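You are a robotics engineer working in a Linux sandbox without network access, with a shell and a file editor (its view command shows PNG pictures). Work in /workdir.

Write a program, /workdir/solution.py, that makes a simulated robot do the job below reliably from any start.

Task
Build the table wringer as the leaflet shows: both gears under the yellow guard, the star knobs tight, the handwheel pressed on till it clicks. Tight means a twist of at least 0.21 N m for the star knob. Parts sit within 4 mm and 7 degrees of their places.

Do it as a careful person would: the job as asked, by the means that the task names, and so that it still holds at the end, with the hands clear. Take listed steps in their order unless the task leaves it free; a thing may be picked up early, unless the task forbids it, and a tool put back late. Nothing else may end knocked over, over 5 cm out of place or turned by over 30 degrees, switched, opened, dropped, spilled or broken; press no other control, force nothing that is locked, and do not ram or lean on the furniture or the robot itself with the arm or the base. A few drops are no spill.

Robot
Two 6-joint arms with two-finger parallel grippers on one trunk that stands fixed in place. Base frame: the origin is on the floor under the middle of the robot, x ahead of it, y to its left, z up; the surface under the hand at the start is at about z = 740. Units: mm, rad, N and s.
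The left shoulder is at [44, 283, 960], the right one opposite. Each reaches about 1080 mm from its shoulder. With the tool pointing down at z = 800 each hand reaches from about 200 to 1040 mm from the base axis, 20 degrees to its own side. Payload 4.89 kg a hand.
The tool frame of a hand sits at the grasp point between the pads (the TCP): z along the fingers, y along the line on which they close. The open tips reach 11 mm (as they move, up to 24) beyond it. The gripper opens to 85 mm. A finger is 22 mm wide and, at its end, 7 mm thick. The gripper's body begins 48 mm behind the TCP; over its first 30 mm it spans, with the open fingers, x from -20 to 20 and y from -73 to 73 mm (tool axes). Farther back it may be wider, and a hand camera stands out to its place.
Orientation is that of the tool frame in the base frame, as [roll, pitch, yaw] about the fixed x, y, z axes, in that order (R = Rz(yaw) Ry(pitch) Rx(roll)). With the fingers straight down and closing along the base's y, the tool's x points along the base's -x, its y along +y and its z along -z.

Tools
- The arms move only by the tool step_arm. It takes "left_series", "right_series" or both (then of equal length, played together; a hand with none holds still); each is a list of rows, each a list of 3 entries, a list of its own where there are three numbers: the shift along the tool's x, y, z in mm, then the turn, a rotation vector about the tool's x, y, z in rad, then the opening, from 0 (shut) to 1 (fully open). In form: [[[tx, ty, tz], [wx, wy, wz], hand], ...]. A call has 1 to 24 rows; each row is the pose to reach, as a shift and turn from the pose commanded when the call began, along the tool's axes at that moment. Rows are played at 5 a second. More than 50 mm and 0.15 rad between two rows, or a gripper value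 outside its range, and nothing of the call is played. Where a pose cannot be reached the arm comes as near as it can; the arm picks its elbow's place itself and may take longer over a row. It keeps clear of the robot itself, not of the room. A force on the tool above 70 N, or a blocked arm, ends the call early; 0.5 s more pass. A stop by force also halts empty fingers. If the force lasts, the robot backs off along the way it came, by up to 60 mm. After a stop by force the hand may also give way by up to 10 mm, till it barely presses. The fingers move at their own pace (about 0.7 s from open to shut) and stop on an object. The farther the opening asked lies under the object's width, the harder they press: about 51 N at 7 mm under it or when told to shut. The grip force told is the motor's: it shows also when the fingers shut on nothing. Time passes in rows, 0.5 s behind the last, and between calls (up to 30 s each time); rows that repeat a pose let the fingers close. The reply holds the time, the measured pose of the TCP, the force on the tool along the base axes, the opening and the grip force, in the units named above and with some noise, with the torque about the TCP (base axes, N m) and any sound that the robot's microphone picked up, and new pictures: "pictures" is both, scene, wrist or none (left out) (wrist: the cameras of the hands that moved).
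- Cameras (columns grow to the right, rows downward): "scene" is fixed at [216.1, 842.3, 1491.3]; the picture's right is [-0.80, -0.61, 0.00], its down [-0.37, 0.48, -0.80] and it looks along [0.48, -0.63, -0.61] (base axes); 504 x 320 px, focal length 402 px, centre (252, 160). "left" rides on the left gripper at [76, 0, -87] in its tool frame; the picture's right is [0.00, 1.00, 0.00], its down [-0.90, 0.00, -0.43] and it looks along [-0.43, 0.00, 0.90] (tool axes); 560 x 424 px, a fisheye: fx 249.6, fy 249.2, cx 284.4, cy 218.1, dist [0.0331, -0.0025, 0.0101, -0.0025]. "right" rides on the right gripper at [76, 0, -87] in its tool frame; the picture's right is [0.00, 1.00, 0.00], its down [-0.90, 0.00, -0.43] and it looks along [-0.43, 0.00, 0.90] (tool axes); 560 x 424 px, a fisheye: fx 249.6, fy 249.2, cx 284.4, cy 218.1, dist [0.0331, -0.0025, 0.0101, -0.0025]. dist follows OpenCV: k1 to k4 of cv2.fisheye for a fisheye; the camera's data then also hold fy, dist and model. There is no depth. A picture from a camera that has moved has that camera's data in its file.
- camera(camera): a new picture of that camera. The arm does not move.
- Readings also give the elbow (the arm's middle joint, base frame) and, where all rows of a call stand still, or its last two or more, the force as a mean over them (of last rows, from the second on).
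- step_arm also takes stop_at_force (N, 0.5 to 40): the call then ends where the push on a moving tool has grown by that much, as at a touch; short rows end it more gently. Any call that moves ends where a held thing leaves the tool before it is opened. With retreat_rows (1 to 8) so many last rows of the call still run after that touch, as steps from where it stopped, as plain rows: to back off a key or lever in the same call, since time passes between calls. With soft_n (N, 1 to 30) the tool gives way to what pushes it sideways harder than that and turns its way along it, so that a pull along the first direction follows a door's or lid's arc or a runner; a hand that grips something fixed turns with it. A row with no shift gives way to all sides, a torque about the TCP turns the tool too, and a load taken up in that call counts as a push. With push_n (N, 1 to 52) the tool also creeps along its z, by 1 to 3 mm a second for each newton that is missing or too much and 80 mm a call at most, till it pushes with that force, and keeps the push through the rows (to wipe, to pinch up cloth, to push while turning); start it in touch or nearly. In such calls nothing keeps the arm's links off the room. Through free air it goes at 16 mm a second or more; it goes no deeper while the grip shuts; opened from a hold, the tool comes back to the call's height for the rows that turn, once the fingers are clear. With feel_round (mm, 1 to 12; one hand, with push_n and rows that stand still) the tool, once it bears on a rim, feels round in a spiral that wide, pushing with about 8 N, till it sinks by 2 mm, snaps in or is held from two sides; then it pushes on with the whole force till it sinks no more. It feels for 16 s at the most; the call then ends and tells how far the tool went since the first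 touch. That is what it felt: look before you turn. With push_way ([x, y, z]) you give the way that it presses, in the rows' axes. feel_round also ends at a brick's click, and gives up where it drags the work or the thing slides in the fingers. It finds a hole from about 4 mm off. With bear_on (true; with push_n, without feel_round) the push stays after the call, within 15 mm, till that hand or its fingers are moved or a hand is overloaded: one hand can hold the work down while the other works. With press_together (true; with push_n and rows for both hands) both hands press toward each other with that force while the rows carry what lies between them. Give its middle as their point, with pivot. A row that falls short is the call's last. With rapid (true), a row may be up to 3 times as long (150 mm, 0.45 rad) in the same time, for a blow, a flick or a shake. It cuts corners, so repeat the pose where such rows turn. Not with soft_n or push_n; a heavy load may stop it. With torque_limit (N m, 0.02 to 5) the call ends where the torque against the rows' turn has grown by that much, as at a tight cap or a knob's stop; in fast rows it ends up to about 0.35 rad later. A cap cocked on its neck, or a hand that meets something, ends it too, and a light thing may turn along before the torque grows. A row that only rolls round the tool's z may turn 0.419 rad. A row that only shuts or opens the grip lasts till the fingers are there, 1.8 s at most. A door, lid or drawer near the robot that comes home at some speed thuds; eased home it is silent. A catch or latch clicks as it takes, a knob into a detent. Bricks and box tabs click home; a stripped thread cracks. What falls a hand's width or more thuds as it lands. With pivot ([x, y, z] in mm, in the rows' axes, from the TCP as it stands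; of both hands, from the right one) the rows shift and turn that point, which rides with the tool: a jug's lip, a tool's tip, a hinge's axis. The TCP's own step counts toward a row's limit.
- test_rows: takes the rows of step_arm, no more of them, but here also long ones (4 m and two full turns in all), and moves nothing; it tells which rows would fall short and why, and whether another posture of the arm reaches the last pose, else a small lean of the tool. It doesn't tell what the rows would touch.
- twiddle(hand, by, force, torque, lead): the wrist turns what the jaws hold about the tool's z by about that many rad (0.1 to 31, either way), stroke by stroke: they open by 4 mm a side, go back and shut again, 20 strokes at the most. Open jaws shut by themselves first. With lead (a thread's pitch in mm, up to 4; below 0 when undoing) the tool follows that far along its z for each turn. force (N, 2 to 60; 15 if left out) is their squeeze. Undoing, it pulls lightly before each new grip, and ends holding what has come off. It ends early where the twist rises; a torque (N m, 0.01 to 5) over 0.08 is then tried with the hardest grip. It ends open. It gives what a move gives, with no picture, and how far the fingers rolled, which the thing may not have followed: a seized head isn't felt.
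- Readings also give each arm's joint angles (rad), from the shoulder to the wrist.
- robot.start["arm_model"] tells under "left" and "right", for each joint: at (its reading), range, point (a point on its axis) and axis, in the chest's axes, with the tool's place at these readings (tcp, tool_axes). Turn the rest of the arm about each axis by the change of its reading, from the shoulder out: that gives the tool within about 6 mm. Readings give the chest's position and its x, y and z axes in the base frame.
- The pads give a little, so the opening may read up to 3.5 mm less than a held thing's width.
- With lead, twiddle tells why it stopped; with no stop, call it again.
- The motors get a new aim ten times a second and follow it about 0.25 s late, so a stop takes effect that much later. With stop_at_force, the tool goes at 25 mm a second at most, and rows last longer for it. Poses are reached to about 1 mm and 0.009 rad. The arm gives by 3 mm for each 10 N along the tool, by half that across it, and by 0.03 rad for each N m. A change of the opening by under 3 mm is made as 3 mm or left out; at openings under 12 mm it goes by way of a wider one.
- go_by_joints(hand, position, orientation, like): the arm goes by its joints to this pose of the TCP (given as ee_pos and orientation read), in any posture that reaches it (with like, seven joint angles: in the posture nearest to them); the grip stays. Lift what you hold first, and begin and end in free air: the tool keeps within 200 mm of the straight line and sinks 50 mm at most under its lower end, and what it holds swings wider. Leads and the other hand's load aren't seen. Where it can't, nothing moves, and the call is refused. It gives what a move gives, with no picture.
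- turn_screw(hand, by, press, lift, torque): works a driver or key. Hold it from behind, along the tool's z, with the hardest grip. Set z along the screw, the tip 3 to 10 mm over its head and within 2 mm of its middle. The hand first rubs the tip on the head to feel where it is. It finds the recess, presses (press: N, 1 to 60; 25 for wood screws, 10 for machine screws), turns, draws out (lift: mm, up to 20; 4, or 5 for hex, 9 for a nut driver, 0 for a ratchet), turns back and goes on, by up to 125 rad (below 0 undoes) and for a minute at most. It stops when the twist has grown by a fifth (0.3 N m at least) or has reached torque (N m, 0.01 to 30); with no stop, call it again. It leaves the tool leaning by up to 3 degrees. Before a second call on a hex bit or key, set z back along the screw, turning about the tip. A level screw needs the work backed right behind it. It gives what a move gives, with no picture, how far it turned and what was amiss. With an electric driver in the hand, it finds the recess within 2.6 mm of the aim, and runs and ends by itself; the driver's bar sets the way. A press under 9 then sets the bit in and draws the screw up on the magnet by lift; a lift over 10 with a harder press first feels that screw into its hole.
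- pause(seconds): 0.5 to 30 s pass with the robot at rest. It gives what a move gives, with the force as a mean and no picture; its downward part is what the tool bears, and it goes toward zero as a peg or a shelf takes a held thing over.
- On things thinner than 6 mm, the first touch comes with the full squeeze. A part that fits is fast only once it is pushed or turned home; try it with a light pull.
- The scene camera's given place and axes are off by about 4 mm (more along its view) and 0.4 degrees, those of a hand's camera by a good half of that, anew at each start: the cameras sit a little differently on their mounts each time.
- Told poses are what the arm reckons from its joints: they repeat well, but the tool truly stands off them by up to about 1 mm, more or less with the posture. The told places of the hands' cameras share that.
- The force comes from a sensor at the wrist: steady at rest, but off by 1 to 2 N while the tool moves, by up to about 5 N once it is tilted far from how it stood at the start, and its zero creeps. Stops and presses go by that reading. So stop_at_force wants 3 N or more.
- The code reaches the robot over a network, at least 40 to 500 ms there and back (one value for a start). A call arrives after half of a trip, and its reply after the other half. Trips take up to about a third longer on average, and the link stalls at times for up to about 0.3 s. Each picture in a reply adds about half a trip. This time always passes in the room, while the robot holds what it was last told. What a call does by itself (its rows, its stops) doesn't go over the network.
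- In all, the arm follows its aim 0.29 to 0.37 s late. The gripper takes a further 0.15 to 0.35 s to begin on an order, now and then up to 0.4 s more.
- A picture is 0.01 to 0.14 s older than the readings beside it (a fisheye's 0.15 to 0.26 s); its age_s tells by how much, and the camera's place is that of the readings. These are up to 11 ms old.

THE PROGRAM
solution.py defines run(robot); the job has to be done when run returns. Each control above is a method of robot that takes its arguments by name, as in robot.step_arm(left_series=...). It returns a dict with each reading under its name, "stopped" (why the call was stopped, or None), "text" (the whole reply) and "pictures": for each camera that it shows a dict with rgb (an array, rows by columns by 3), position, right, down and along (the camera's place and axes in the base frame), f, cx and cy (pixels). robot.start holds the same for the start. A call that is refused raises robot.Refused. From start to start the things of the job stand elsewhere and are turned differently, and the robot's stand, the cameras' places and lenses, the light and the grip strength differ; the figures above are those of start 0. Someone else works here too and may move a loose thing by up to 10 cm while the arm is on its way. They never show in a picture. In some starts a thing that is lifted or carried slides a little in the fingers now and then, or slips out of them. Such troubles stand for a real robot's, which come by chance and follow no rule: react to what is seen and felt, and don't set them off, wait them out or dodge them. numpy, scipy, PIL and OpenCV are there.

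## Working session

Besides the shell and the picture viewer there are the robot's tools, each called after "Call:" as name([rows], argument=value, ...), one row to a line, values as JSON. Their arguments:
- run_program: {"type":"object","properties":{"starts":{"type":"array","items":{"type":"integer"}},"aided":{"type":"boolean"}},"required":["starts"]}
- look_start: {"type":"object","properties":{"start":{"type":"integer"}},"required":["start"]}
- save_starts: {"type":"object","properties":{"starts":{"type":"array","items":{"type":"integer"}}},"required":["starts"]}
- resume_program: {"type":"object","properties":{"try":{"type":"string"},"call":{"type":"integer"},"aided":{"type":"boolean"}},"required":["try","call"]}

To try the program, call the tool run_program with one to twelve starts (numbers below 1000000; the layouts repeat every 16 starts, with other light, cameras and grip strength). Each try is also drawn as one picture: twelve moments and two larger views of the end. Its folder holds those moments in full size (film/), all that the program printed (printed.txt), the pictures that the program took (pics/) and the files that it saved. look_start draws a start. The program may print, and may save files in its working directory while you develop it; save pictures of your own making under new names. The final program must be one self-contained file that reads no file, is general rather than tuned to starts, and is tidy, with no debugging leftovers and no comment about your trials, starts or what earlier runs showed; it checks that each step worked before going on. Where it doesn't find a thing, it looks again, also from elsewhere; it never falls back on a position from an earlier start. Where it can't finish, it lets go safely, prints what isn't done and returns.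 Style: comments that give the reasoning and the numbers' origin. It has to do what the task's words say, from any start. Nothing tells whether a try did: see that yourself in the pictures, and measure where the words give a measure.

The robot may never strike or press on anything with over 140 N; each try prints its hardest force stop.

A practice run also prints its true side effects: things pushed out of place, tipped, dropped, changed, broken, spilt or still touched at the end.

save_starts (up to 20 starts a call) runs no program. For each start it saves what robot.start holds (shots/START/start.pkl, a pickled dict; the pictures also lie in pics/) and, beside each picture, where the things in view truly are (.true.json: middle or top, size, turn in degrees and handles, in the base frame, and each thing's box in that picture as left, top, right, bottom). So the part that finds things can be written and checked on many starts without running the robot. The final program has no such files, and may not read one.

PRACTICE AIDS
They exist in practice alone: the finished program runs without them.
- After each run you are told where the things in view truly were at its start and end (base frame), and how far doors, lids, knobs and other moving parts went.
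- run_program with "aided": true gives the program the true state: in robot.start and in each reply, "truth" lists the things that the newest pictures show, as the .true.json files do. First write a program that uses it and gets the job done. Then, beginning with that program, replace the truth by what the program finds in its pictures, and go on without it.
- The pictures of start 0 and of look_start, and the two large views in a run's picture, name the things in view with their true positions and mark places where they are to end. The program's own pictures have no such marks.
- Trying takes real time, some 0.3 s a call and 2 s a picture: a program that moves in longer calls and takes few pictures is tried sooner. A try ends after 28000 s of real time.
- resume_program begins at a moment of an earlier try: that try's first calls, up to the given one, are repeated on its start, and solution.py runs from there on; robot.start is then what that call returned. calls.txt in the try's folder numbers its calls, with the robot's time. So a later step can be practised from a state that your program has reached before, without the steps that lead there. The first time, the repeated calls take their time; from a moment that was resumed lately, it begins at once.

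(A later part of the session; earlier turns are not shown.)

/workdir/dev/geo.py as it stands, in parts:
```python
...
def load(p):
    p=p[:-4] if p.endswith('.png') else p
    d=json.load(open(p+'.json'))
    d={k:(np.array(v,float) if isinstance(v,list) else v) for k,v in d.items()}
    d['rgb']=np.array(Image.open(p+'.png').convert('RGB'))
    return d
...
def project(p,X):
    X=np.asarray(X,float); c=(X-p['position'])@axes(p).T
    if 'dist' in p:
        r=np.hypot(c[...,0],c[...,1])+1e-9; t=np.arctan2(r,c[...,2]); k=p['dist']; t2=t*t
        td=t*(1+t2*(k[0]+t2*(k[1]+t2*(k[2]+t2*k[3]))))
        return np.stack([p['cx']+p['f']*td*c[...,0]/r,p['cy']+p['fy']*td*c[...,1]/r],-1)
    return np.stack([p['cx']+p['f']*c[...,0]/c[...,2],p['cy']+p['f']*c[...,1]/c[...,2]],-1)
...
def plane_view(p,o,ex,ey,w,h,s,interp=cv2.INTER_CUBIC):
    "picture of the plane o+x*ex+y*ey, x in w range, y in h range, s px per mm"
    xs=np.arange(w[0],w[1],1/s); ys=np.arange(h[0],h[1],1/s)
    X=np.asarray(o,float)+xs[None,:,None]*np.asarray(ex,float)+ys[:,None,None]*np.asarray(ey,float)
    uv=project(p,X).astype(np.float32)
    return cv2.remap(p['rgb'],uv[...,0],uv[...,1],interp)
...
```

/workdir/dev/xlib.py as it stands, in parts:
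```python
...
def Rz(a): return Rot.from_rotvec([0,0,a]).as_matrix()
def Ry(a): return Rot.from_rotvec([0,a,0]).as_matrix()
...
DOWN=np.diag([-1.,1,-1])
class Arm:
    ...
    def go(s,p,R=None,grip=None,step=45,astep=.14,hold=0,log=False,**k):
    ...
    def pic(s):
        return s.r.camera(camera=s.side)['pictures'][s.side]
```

View /workdir/view/b.png

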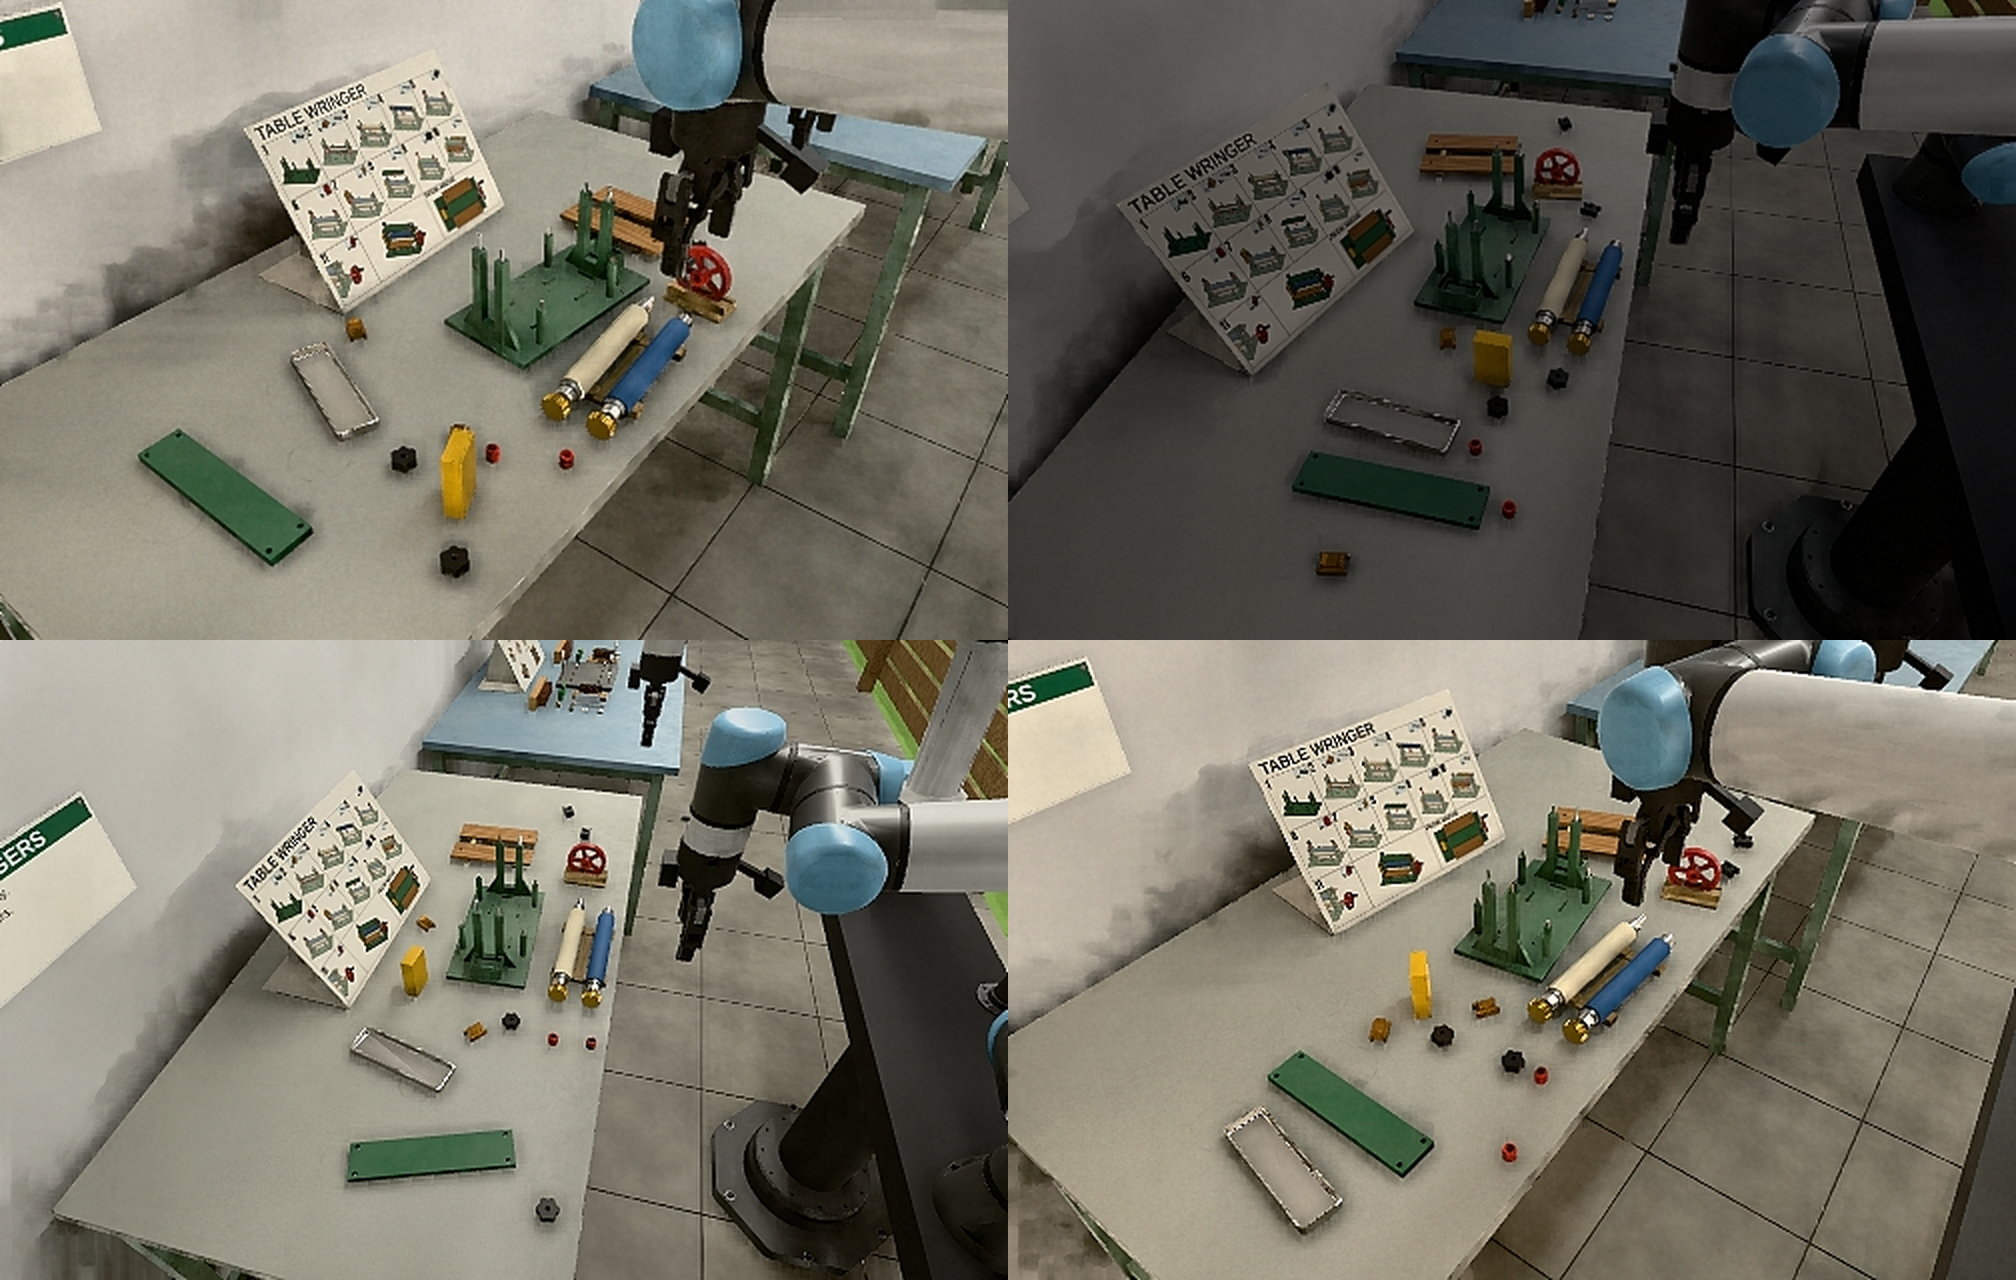

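```bash
cd /workdir; cat >> dev/xlib.py <<'E'
class Kin:
    def __init__(s,start,side):
        m=start['arm_model'][side]; k=[0,1,3,4,5,6]
        C=np.array(start['chest axes'],float).T; c=np.array(start['chest position'],float)
        s.q0=np.array(m['at'])[k]; s.lim=np.array(m['range'])[k]
        s.pt=np.array(m['point'])[k]@C.T+c; s.ax=np.array(m['axis'])[k]@C.T; s.ax/=np.linalg.norm(s.ax,axis=1)[:,None]
        s.p0=C@np.array(m['tcp'])+c; s.R0=C@np.array(m['tool_axes']).T
    def fk(s,q):
        R=np.eye(3); t=np.zeros(3); pts=[]; axs=[]
        for i in range(6):
            pts.append(R@s.pt[i]+t); axs.append(R@s.ax[i])
            Q=Rot.from_rotvec(s.ax[i]*(q[i]-s.q0[i])).as_matrix()
            t=t+R@(s.pt[i]-Q@s.pt[i]); R=R@Q
        return R@s.p0+t,R@s.R0,np.array(pts),np.array(axs)
    def ik(s,p,R,q=None):
        q=(s.q0 if q is None else q).copy()
        for _ in range(60):
            P,Q,pts,axs=s.fk(q)
            e=np.r_[p-P,300*Rot.from_matrix(R@Q.T).as_rotvec()]
            if np.linalg.norm(e)<.05: return q
            J=np.vstack([np.cross(axs,P-pts).T,300*axs.T])
            d=np.linalg.solve(J.T@J+25*np.eye(6),J.T@e); d*=min(1,.3/np.abs(d).max())
            q=np.clip(q+d,s.lim[:,0]+.02,s.lim[:,1]-.02)
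        return None
E
cat > dev/t1.py <<'E'
import sys; sys.path.insert(0,'dev')
from geo import *
from scipy.optimize import least_squares
def model(q):
    x,y,yaw,w,h,t=q
    ex=np.array([np.sin(yaw),-np.cos(yaw),0]); n=np.array([np.cos(yaw),np.sin(yaw),0]); up=n*np.sin(t)+np.array([0,0,np.cos(t)])
    o=np.array([x,y,743]); return np.array([o-ex*w/2,o+ex*w/2,o+ex*w/2+up*h,o-ex*w/2+up*h])
for s,uv,off in [(2,[[342,314],[504,208],[434,50],[244,126]],[0,0]),(9,[[1252,373],[1416,235],[1326,81],[1113,203]],[1008,0]),(13,[[349,1006],[430,878],[355,769],[234,886]],[0,640]),(14,[[1335,933],[1506,835],[1449,689],[1249,761]],[1008,640])]:
    p=load(f'shots/{s}/pics/000_scene.png'); uv=(np.array(uv)-off)/2
    r=least_squares(lambda q:(project(p,model(q))-uv).ravel(),[1050,0,0,400,300,.5]); print(s,r.x.round(3),r.fun.round(1))
from xlib import *
st=pickle.load(open('shots/0/start.pkl','rb'))
K=Kin(st,'left')
for z in (755,800,860,930,1000):
  for t in (0,15,30,45):
    out=[]
    for y in (-200,-100,0,100,200,400,600):
        lo,hi=400,1300
        while hi-lo>3:
            m=(lo+hi)/2
            if K.ik(np.array([m,y,z]),Ry(-np.radians(t))@DOWN) is None: hi=m
            else: lo=m
        out.append(int(lo))
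    print(z,t,out)
E
python3 dev/t1.py
```

```text
2 [ 1.095912e+03 -7.228200e+01  3.800000e-02  4.176710e+02  3.034990e+02
  5.220000e-01] [-0. -0.  0.  0. -0. -0.  0.  0.]
9 [ 1.070703e+03  3.290300e+01 -3.140000e-01  4.203680e+02  3.075830e+02
  5.530000e-01] [-0.1  1.  -0.1 -1.  -0.1  0.9  0.2 -0.9]
13 [ 1.064266e+03  3.309100e+01 -5.600000e-02  4.217530e+02  2.977400e+02
  5.340000e-01] [-0.4  0.2  0.4 -0.2 -0.4  0.   0.4 -0.1]
14 [ 1.091946e+03 -2.609300e+01 -1.330000e-01  4.212700e+02  2.999410e+02
  5.290000e-01] [-0.4 -0.4  0.4  0.5 -0.4 -0.7  0.4  0.6]
755 0 [746, 825, 883, 927, 958, 985, 967]
755 15 [807, 885, 944, 988, 1018, 1045, 1027]
755 30 [855, 932, 990, 1034, 1066, 1092, 1075]
755 45 [879, 958, 1018, 1062, 1094, 1120, 1104]
800 0 [742, 821, 879, 923, 955, 981, 964]
800 15 [804, 883, 943, 987, 1016, 1043, 1025]
800 30 [855, 934, 992, 1036, 1066, 1094, 1076]
800 45 [886, 964, 1024, 1067, 1097, 1125, 1110]
860 0 [730, 811, 871, 915, 946, 973, 955]
860 15 [797, 876, 936, 980, 1011, 1038, 1020]
860 30 [851, 930, 990, 1034, 1064, 1090, 1075]
860 45 [888, 966, 1025, 1069, 1101, 1127, 1111]
930 0 [709, 791, 853, 899, 930, 957, 939]
930 15 [779, 860, 922, 967, 997, 1025, 1008]
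930 30 [839, 920, 980, 1025, 1055, 1083, 1066]
930 45 [883, 962, 1022, 1066, 1097, 1124, 1108]
1000 0 [679, 765, 828, 876, 908, 936, 916]
1000 15 [753, 837, 900, 946, 978, 1006, 988]
1000 30 [820, 902, 964, 1009, 1041, 1069, 1052]
1000 45 [869, 951, 1011, 1057, 1089, 1115, 1099]
```

```bash
cd /workdir; cat > dev/t2.py <<'E'
import sys; sys.path.insert(0,'dev')
from xlib import *
from scipy.optimize import minimize
st=pickle.load(open('shots/13/start.pkl','rb'))
yaw,t=-.056,.527
n=np.array([np.cos(yaw),np.sin(yaw),0]); ex=np.array([np.sin(yaw),-np.cos(yaw),0]); up=n*np.sin(t)+np.array([0,0,np.cos(t)])
z=np.cross(up,ex); o=np.array([1064.3,33.1,743])
rng=np.random.default_rng(0)
out=[]
for side,us in (('left',[-168,-84,0]),('right',[84,168])):
  K=Kin(st,side); sg=1 if side=='left' else -1
  for v in (220,135,50):
    for u in us:
        T=o+ex*u+up*v
        best=None
        for it in range(4000):
            if best is None or it<600: x=np.r_[rng.uniform(-100,100,2),rng.uniform(25,120),rng.uniform(.3,1.5),rng.uniform(-.6,.6),rng.uniform(-.5,.5)]
            else: x=best[1]+rng.normal(size=6)*[5,5,5,.04,.04,.04]
            p=T+ex*x[0]+up*x[1]-z*x[2]; R=Rz(x[4])@Ry(-x[3])@DOWN@Rz(x[5])
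            c=p+R@[76,0,-87]; d=T-c; dist=np.linalg.norm(d); dl=R.T@d/dist
            al=dl@[-.43,0,.9]; dn=dl@[-.9,0,-.43]
            if np.arctan2(dn,al)>-.05 or np.arctan2(dn,al)<-.4 or abs(dl[1])>.4: continue
            sc=np.sqrt(max(0,d@z/dist))**2/dist
            if best is not None and sc<best[0]: continue
            pts=p+np.array([[0,50,15],[0,-50,15],[0,73,-48],[0,-73,-48],[100,20,-80],[100,-20,-80]])@R.T
            if ((pts-o)@z).max()>-18 or pts[:,2].min()<800: continue
            body=p+np.array([[0,0,-100],[0,0,-150],[0,0,-200],[0,0,-240]])@R.T
            if any(b[0]<930 and b[2]<985 for b in body) or any(b[0]<900 and b[2]<935 for b in pts) or any(abs(b[0]-972)<70 and abs(b[1]-160)<70 and b[2]<870 for b in np.r_[pts,body]): continue
            q=K.ik(p,R,None if best is None else best[4])
            if q is None or q[2]<.25: continue
            best=(sc,x,p,R,q)
        print(side,u,v,best[0]*250,best[1].round(2),best[2].round(0),best[4].round(2),flush=True)
        out.append((side,best[2].round(1).tolist(),best[3].round(5).tolist()))
open('dev/views.txt','w').write('VIEWS='+repr(out)+'\n')
E
time python3 dev/t2.py
```

```text
left -168 220 1.532996532637707 [ 47.93 -15.12  77.47   1.13  -0.41   1.19] [1107.  151.  959.] [ 0.05  1.43  0.26  2.8   1.25 -1.35]
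left -84 220 1.3366879734441846 [ 48.34 -27.33  96.52   1.04  -0.49   0.96] [1080.   68.  958.] [ 0.14  1.41  0.25  2.67  1.27 -1.15]
left 0 220 1.1206701130283307 [-24.9   32.01 134.55   1.37  -0.38  -0.47] [1076.   57. 1028.] [0.17 1.43 0.25 3.04 1.37 0.43]
left -168 135 1.8085799312472026 [-14.12  58.21  56.89   1.22  -0.17  -0.25] [1122.  212.  939.] [0.04 1.49 0.25 2.96 1.45 0.21]
left -84 135 1.7316570398261184 [-6.182e+01  3.059e+01  5.612e+01  1.110e+00 -1.000e-02 -7.200e-01] [1107.  177.  914.] [0.13 1.48 0.27 2.85 1.67 0.78]
left 0 135 1.3820495347315371 [ 7.800e+00  4.282e+01  9.900e+01  1.250e+00 -4.000e-01  3.000e-02] [1068.   25.  946.] [ 0.21  1.49  0.25  2.99  1.39 -0.09]
left -168 50 1.8549168038463537 [-16.83  72.62  37.62   1.06  -0.13   0.19] [1104.  216.  868.] [ 0.05  1.43  0.46  2.95  1.5  -0.22]
left -84 50 1.525312085176571 [-5.223e+01  5.844e+01  5.777e+01  7.000e-01  2.000e-02 -7.400e-01] [1077.  169.  866.] [0.14 1.42 0.26 2.37 1.67 0.86]
left 0 50 1.5871394555679397 [-10.71  69.06  63.03   1.    -0.32  -0.19] [1070.   43.  878.] [0.21 1.49 0.25 2.74 1.48 0.13]
right 84 220 1.6127105973858575 [ 61.26 -52.66  52.51   1.05   0.2    2.22] [1095. -114.  914.] [0.15 1.46 0.26 2.78 1.53 2.2 ]
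right 168 220 1.933307714805502 [ 6.076e+01 -3.862e+01  4.082e+01  9.800e-01 -3.000e-02  1.890e+00] [1107. -198.  920.] [0.11 1.43 0.25 2.67 1.69 1.97]
right 84 135 1.4717133669126388 [-24.74  37.91  94.52   1.25   0.49  -0.1 ] [1066.  -26.  940.] [ 0.18  1.5   0.25  2.98  1.28 -0.2 ]
right 168 135 2.0884708049534155 [57.68 26.86 34.44  1.1  -0.12  0.95] [1103. -195.  900.] [0.14 1.49 0.26 2.85 1.8  1.07]
right 84 50 1.658936736788084 [-45.28  51.95  72.36   0.94   0.54  -0.08] [1051.   -5.  868.] [ 0.21  1.49  0.25  2.65  1.31 -0.28]
right 168 50 1.9290250679894299 [ 1.146e+01  7.292e+01  3.372e+01  9.300e-01 -6.000e-02  5.000e-02] [1087. -148.  866.] [0.18 1.48 0.27 2.66 1.76 0.19]
real	0m28.473s
user	0m28.629s
sys	0m0.032s
```

```bash
cd /workdir; cat > dev/e1.py <<'E'
def run(robot):
    A={s:Arm(robot,s) for s in ('left','right')}
    for side in A:
        a=A[side]; p0=a.p.copy()
        for s,p,R in VIEWS:
            if s!=side: continue
            R=Rot.from_matrix(R).as_matrix(); p=np.array(p)
            pre=np.array([p[0]-90,p[1],max(p[2]+60,1000)])
            a.go(pre,R); a.go(p,R,log=True,hold=1); a.pic(); a.go(pre,R)
        a.go(p0,DOWN)
E
cat dev/xlib.py dev/views.txt dev/e1.py > solution.py
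```

```text
(no output)
```

Call:
run_program(starts=[13])

```text
start 13: the program ran to its end; ended at 109 s after 62 calls; force stops 0; side effects: none; picture: runs/004_start13/film.png
truly, at the start (base frame, mm): wringer frame middle [851.0, -24.0, 827.0], turned -87.0 degrees; drip pan middle [938.0, 333.0, 748.0], turned -14.0 degrees; bronze bearing block middle [829.0, 245.0, 750.0], turned 141.0 degrees; black pressure block middle [784.0, -543.0, 754.0], turned -157.0 degrees; red spring middle [687.0, 231.0, 750.0], turned -79.0 degrees; bronze bearing block middle [1015.0, -16.0, 750.0], turned -122.0 degrees; black pressure block middle [723.0, -444.0, 754.0], turned 1.0 degrees; red spring middle [619.0, 224.0, 750.0], turned -4.0 degrees; cream roller middle [695.0, -7.0, 766.0], turned -1.0 degrees; blue roller middle [632.0, 7.0, 766.0], turned -1.0 degrees; feed board middle [937.0, -295.0, 756.0], turned 3.0 degrees; feed board middle [941.0, -385.0, 756.0], turned 3.0 degrees; yellow gear guard middle [972.0, 160.0, 784.0], turned -6.0 degrees; top bar middle [828.0, 489.0, 746.0], turned -161.0 degrees; star knob middle [769.0, 209.0, 749.0], turned 135.0 degrees; star knob middle [641.0, 531.0, 749.0], turned 71.0 degrees
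truly, at the end (base frame, mm): wringer frame middle [861.0, -27.0, 827.0], turned -83.0 degrees; drip pan middle [938.0, 333.0, 748.0], turned -14.0 degrees; bronze bearing block middle [829.0, 245.0, 750.0], turned 141.0 degrees; black pressure block middle [784.0, -543.0, 754.0], turned -157.0 degrees; red spring middle [687.0, 231.0, 750.0], turned -79.0 degrees; bronze bearing block middle [1015.0, -16.0, 750.0], turned -122.0 degrees; black pressure block middle [723.0, -444.0, 754.0], turned 1.0 degrees; red spring middle [619.0, 224.0, 750.0], turned -4.0 degrees; cream roller middle [695.0, -7.0, 766.0], turned -1.0 degrees; blue roller middle [632.0, 7.0, 766.0], turned -1.0 degrees; feed board middle [937.0, -295.0, 756.0], turned 3.0 degrees; feed board middle [941.0, -385.0, 756.0], turned 3.0 degrees; yellow gear guard middle [972.0, 160.0, 784.0], turned -6.0 degrees; top bar middle [828.0, 489.0, 746.0], turned -161.0 degrees; star knob middle [769.0, 209.0, 749.0], turned 135.0 degrees; star knob middle [641.0, 531.0, 749.0], turned 71.0 degrees
11 -0.13] open 85.3 stop None t 16.7
left go [1122.4  212.2  938.6] -> [1122.6  213.2  939. ] aerr [0.0008 0.0036 0.0015] f [0.1 1.4 0.5] m [-0.03  0.1  -0.05] open 85.3 stop None t 24.0
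left go [1107.2  176.7  914.3] -> [1106.1  176.6  914.7] aerr [ 0.0004  0.0042 -0.0076] f [-0.1  0.9  0.4] m [-0.03  0.06  0.  ] open 85.3 stop None t 31.0
left go [1067.7   25.1  946.5] -> [1067.8   25.8  946.4] aerr [0.0017 0.0007 0.001 ] f [0.  2.1 0.5] m [-0.05  0.11 -0.12] open 85.3 stop None t 37.0
left go [1103.8  216.   867.9] -> [1103.9  217.6  868.5] aerr [-0.0008  0.0005  0.0019] f [-0.3  1.4  0.1] m [-0.07  0.01 -0.04] open 85.3 stop None t 44.2
left go [1076.5  168.9  865.8] -> [1077.5  167.5  865.1] aerr [-0.0039 -0.     -0.006 ] f [ 0.1  0.3 -0.2] m [-0.01  0.    0.06] open 85.3 stop None t 50.7
left go [1070.3   43.5  877.6] -> [1070.6   43.7  877.1] aerr [-0.0034 -0.0006 -0.0046] f [0.3 1.5 0.2] m [-0.08  0.07 -0.07] open 85.3 stop None t 57.0
right go [1094.9 -114.1  914. ] -> [1083.7 -113.   935.3] aerr [-0.0011  0.0045 -0.0047] f [-0.2 -0.1  0.8] m [-0.11  0.03  0.03] open 85.3 stop stopped in row 4 (right hand): the arm was blocked (forearm on something outside); the commanded pose is now the measured one t 68.3
right go [1107.4 -198.4  920.3] -> [1107.  -198.6  920. ] aerr [ 0.0032  0.0012 -0.0029] f [0.  0.7 0.1] m [-0.13 -0.04 -0.02] open 85.3 stop None t 73.4
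right go [1066.2  -26.4  940. ] -> [1033.1  -23.6  969.8] aerr [ 0.0054 -0.0031  0.0025] f [ 1.1  0.5 -0.3] m [-0.11 -0.05  0.01] open 85.3 stop stopped in row 4 (right hand): the arm was blocked (forearm on something outside); the commanded pose is now the measured one t 81.9
right go [1103.2 -195.1  900.2] -> [1091.7 -196.8  934.4] aerr [ 0.0008 -0.0101 -0.0035] f [ 0.   0.8 -0.4] m [-0.11 -0.08 -0.01] open 85.3 stop stopped in row 4 (right hand): the arm was blocked (forearm on something outside); the commanded pose is now the measured one t 88.4
right go [1050.9   -4.9  867.5] -> [1044.6   -5.4  894.1] aerr [ 0.0053 -0.0121 -0.0039] f [0.9 0.2 0. ] m [-0.11  0.03  0.02] open 85.3 stop stopped in row 5 (right hand): the arm was blocked (forearm on something outside); the commanded pose is now the measured one t 97.5
right go [1086.9 -147.9  866.2] -> [1078.8 -146.1  896.2] aerr [-0.0033 -0.0115 -0.0056] f [-0.3 -0.3 -0.5] m [-0.03 -0.14  0.1 ] open 85.3 stop stopped in row 5 (right hand): the arm was blocked (forearm on something outside); the commanded pose is now the measured one t 104.2
```

```bash
cd /workdir; cat > dev/t3.py <<'E'
import sys,glob; sys.path.insert(0,'dev')
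from geo import *
yaw,t=-.056,.527
n=np.array([np.cos(yaw),np.sin(yaw),0]); ex=np.array([np.sin(yaw),-np.cos(yaw),0]); up=n*np.sin(t)+np.array([0,0,np.cos(t)])
o=np.array([1064.3,33.1,743])
fs=sorted(glob.glob('runs/004_start13/pics/*.png'))[3:]
T=[(u,v) for us in ([-168,-84,0],[84,168]) for v in (220,135,50) for u in us]
ims={}
for f,(u,v) in zip(fs,T):
    p=load(f); ims[u,v]=plane_view(p,o+ex*u+up*v,ex,-up,(-52,52),(-55,55),6,cv2.INTER_LANCZOS4)
for i,v in enumerate((220,135,50)):
    Image.fromarray(np.hstack([ims[u,v] for u in (-168,-84,0)])).save(f'view/l{i}a.png')
Image.fromarray(np.vstack([np.hstack([ims[u,v] for u in (84,168)]) for v in (220,135)])).save(f'view/lb.png')
p=load(fs[-2]);a=plane_view(p,o+ex*0+up*50,ex,-up,(-130,210),(-55,55),5,cv2.INTER_LANCZOS4); Image.fromarray(a).save('view/lc.png')
E
python3 dev/t3.py
```

```text
(no output)
```

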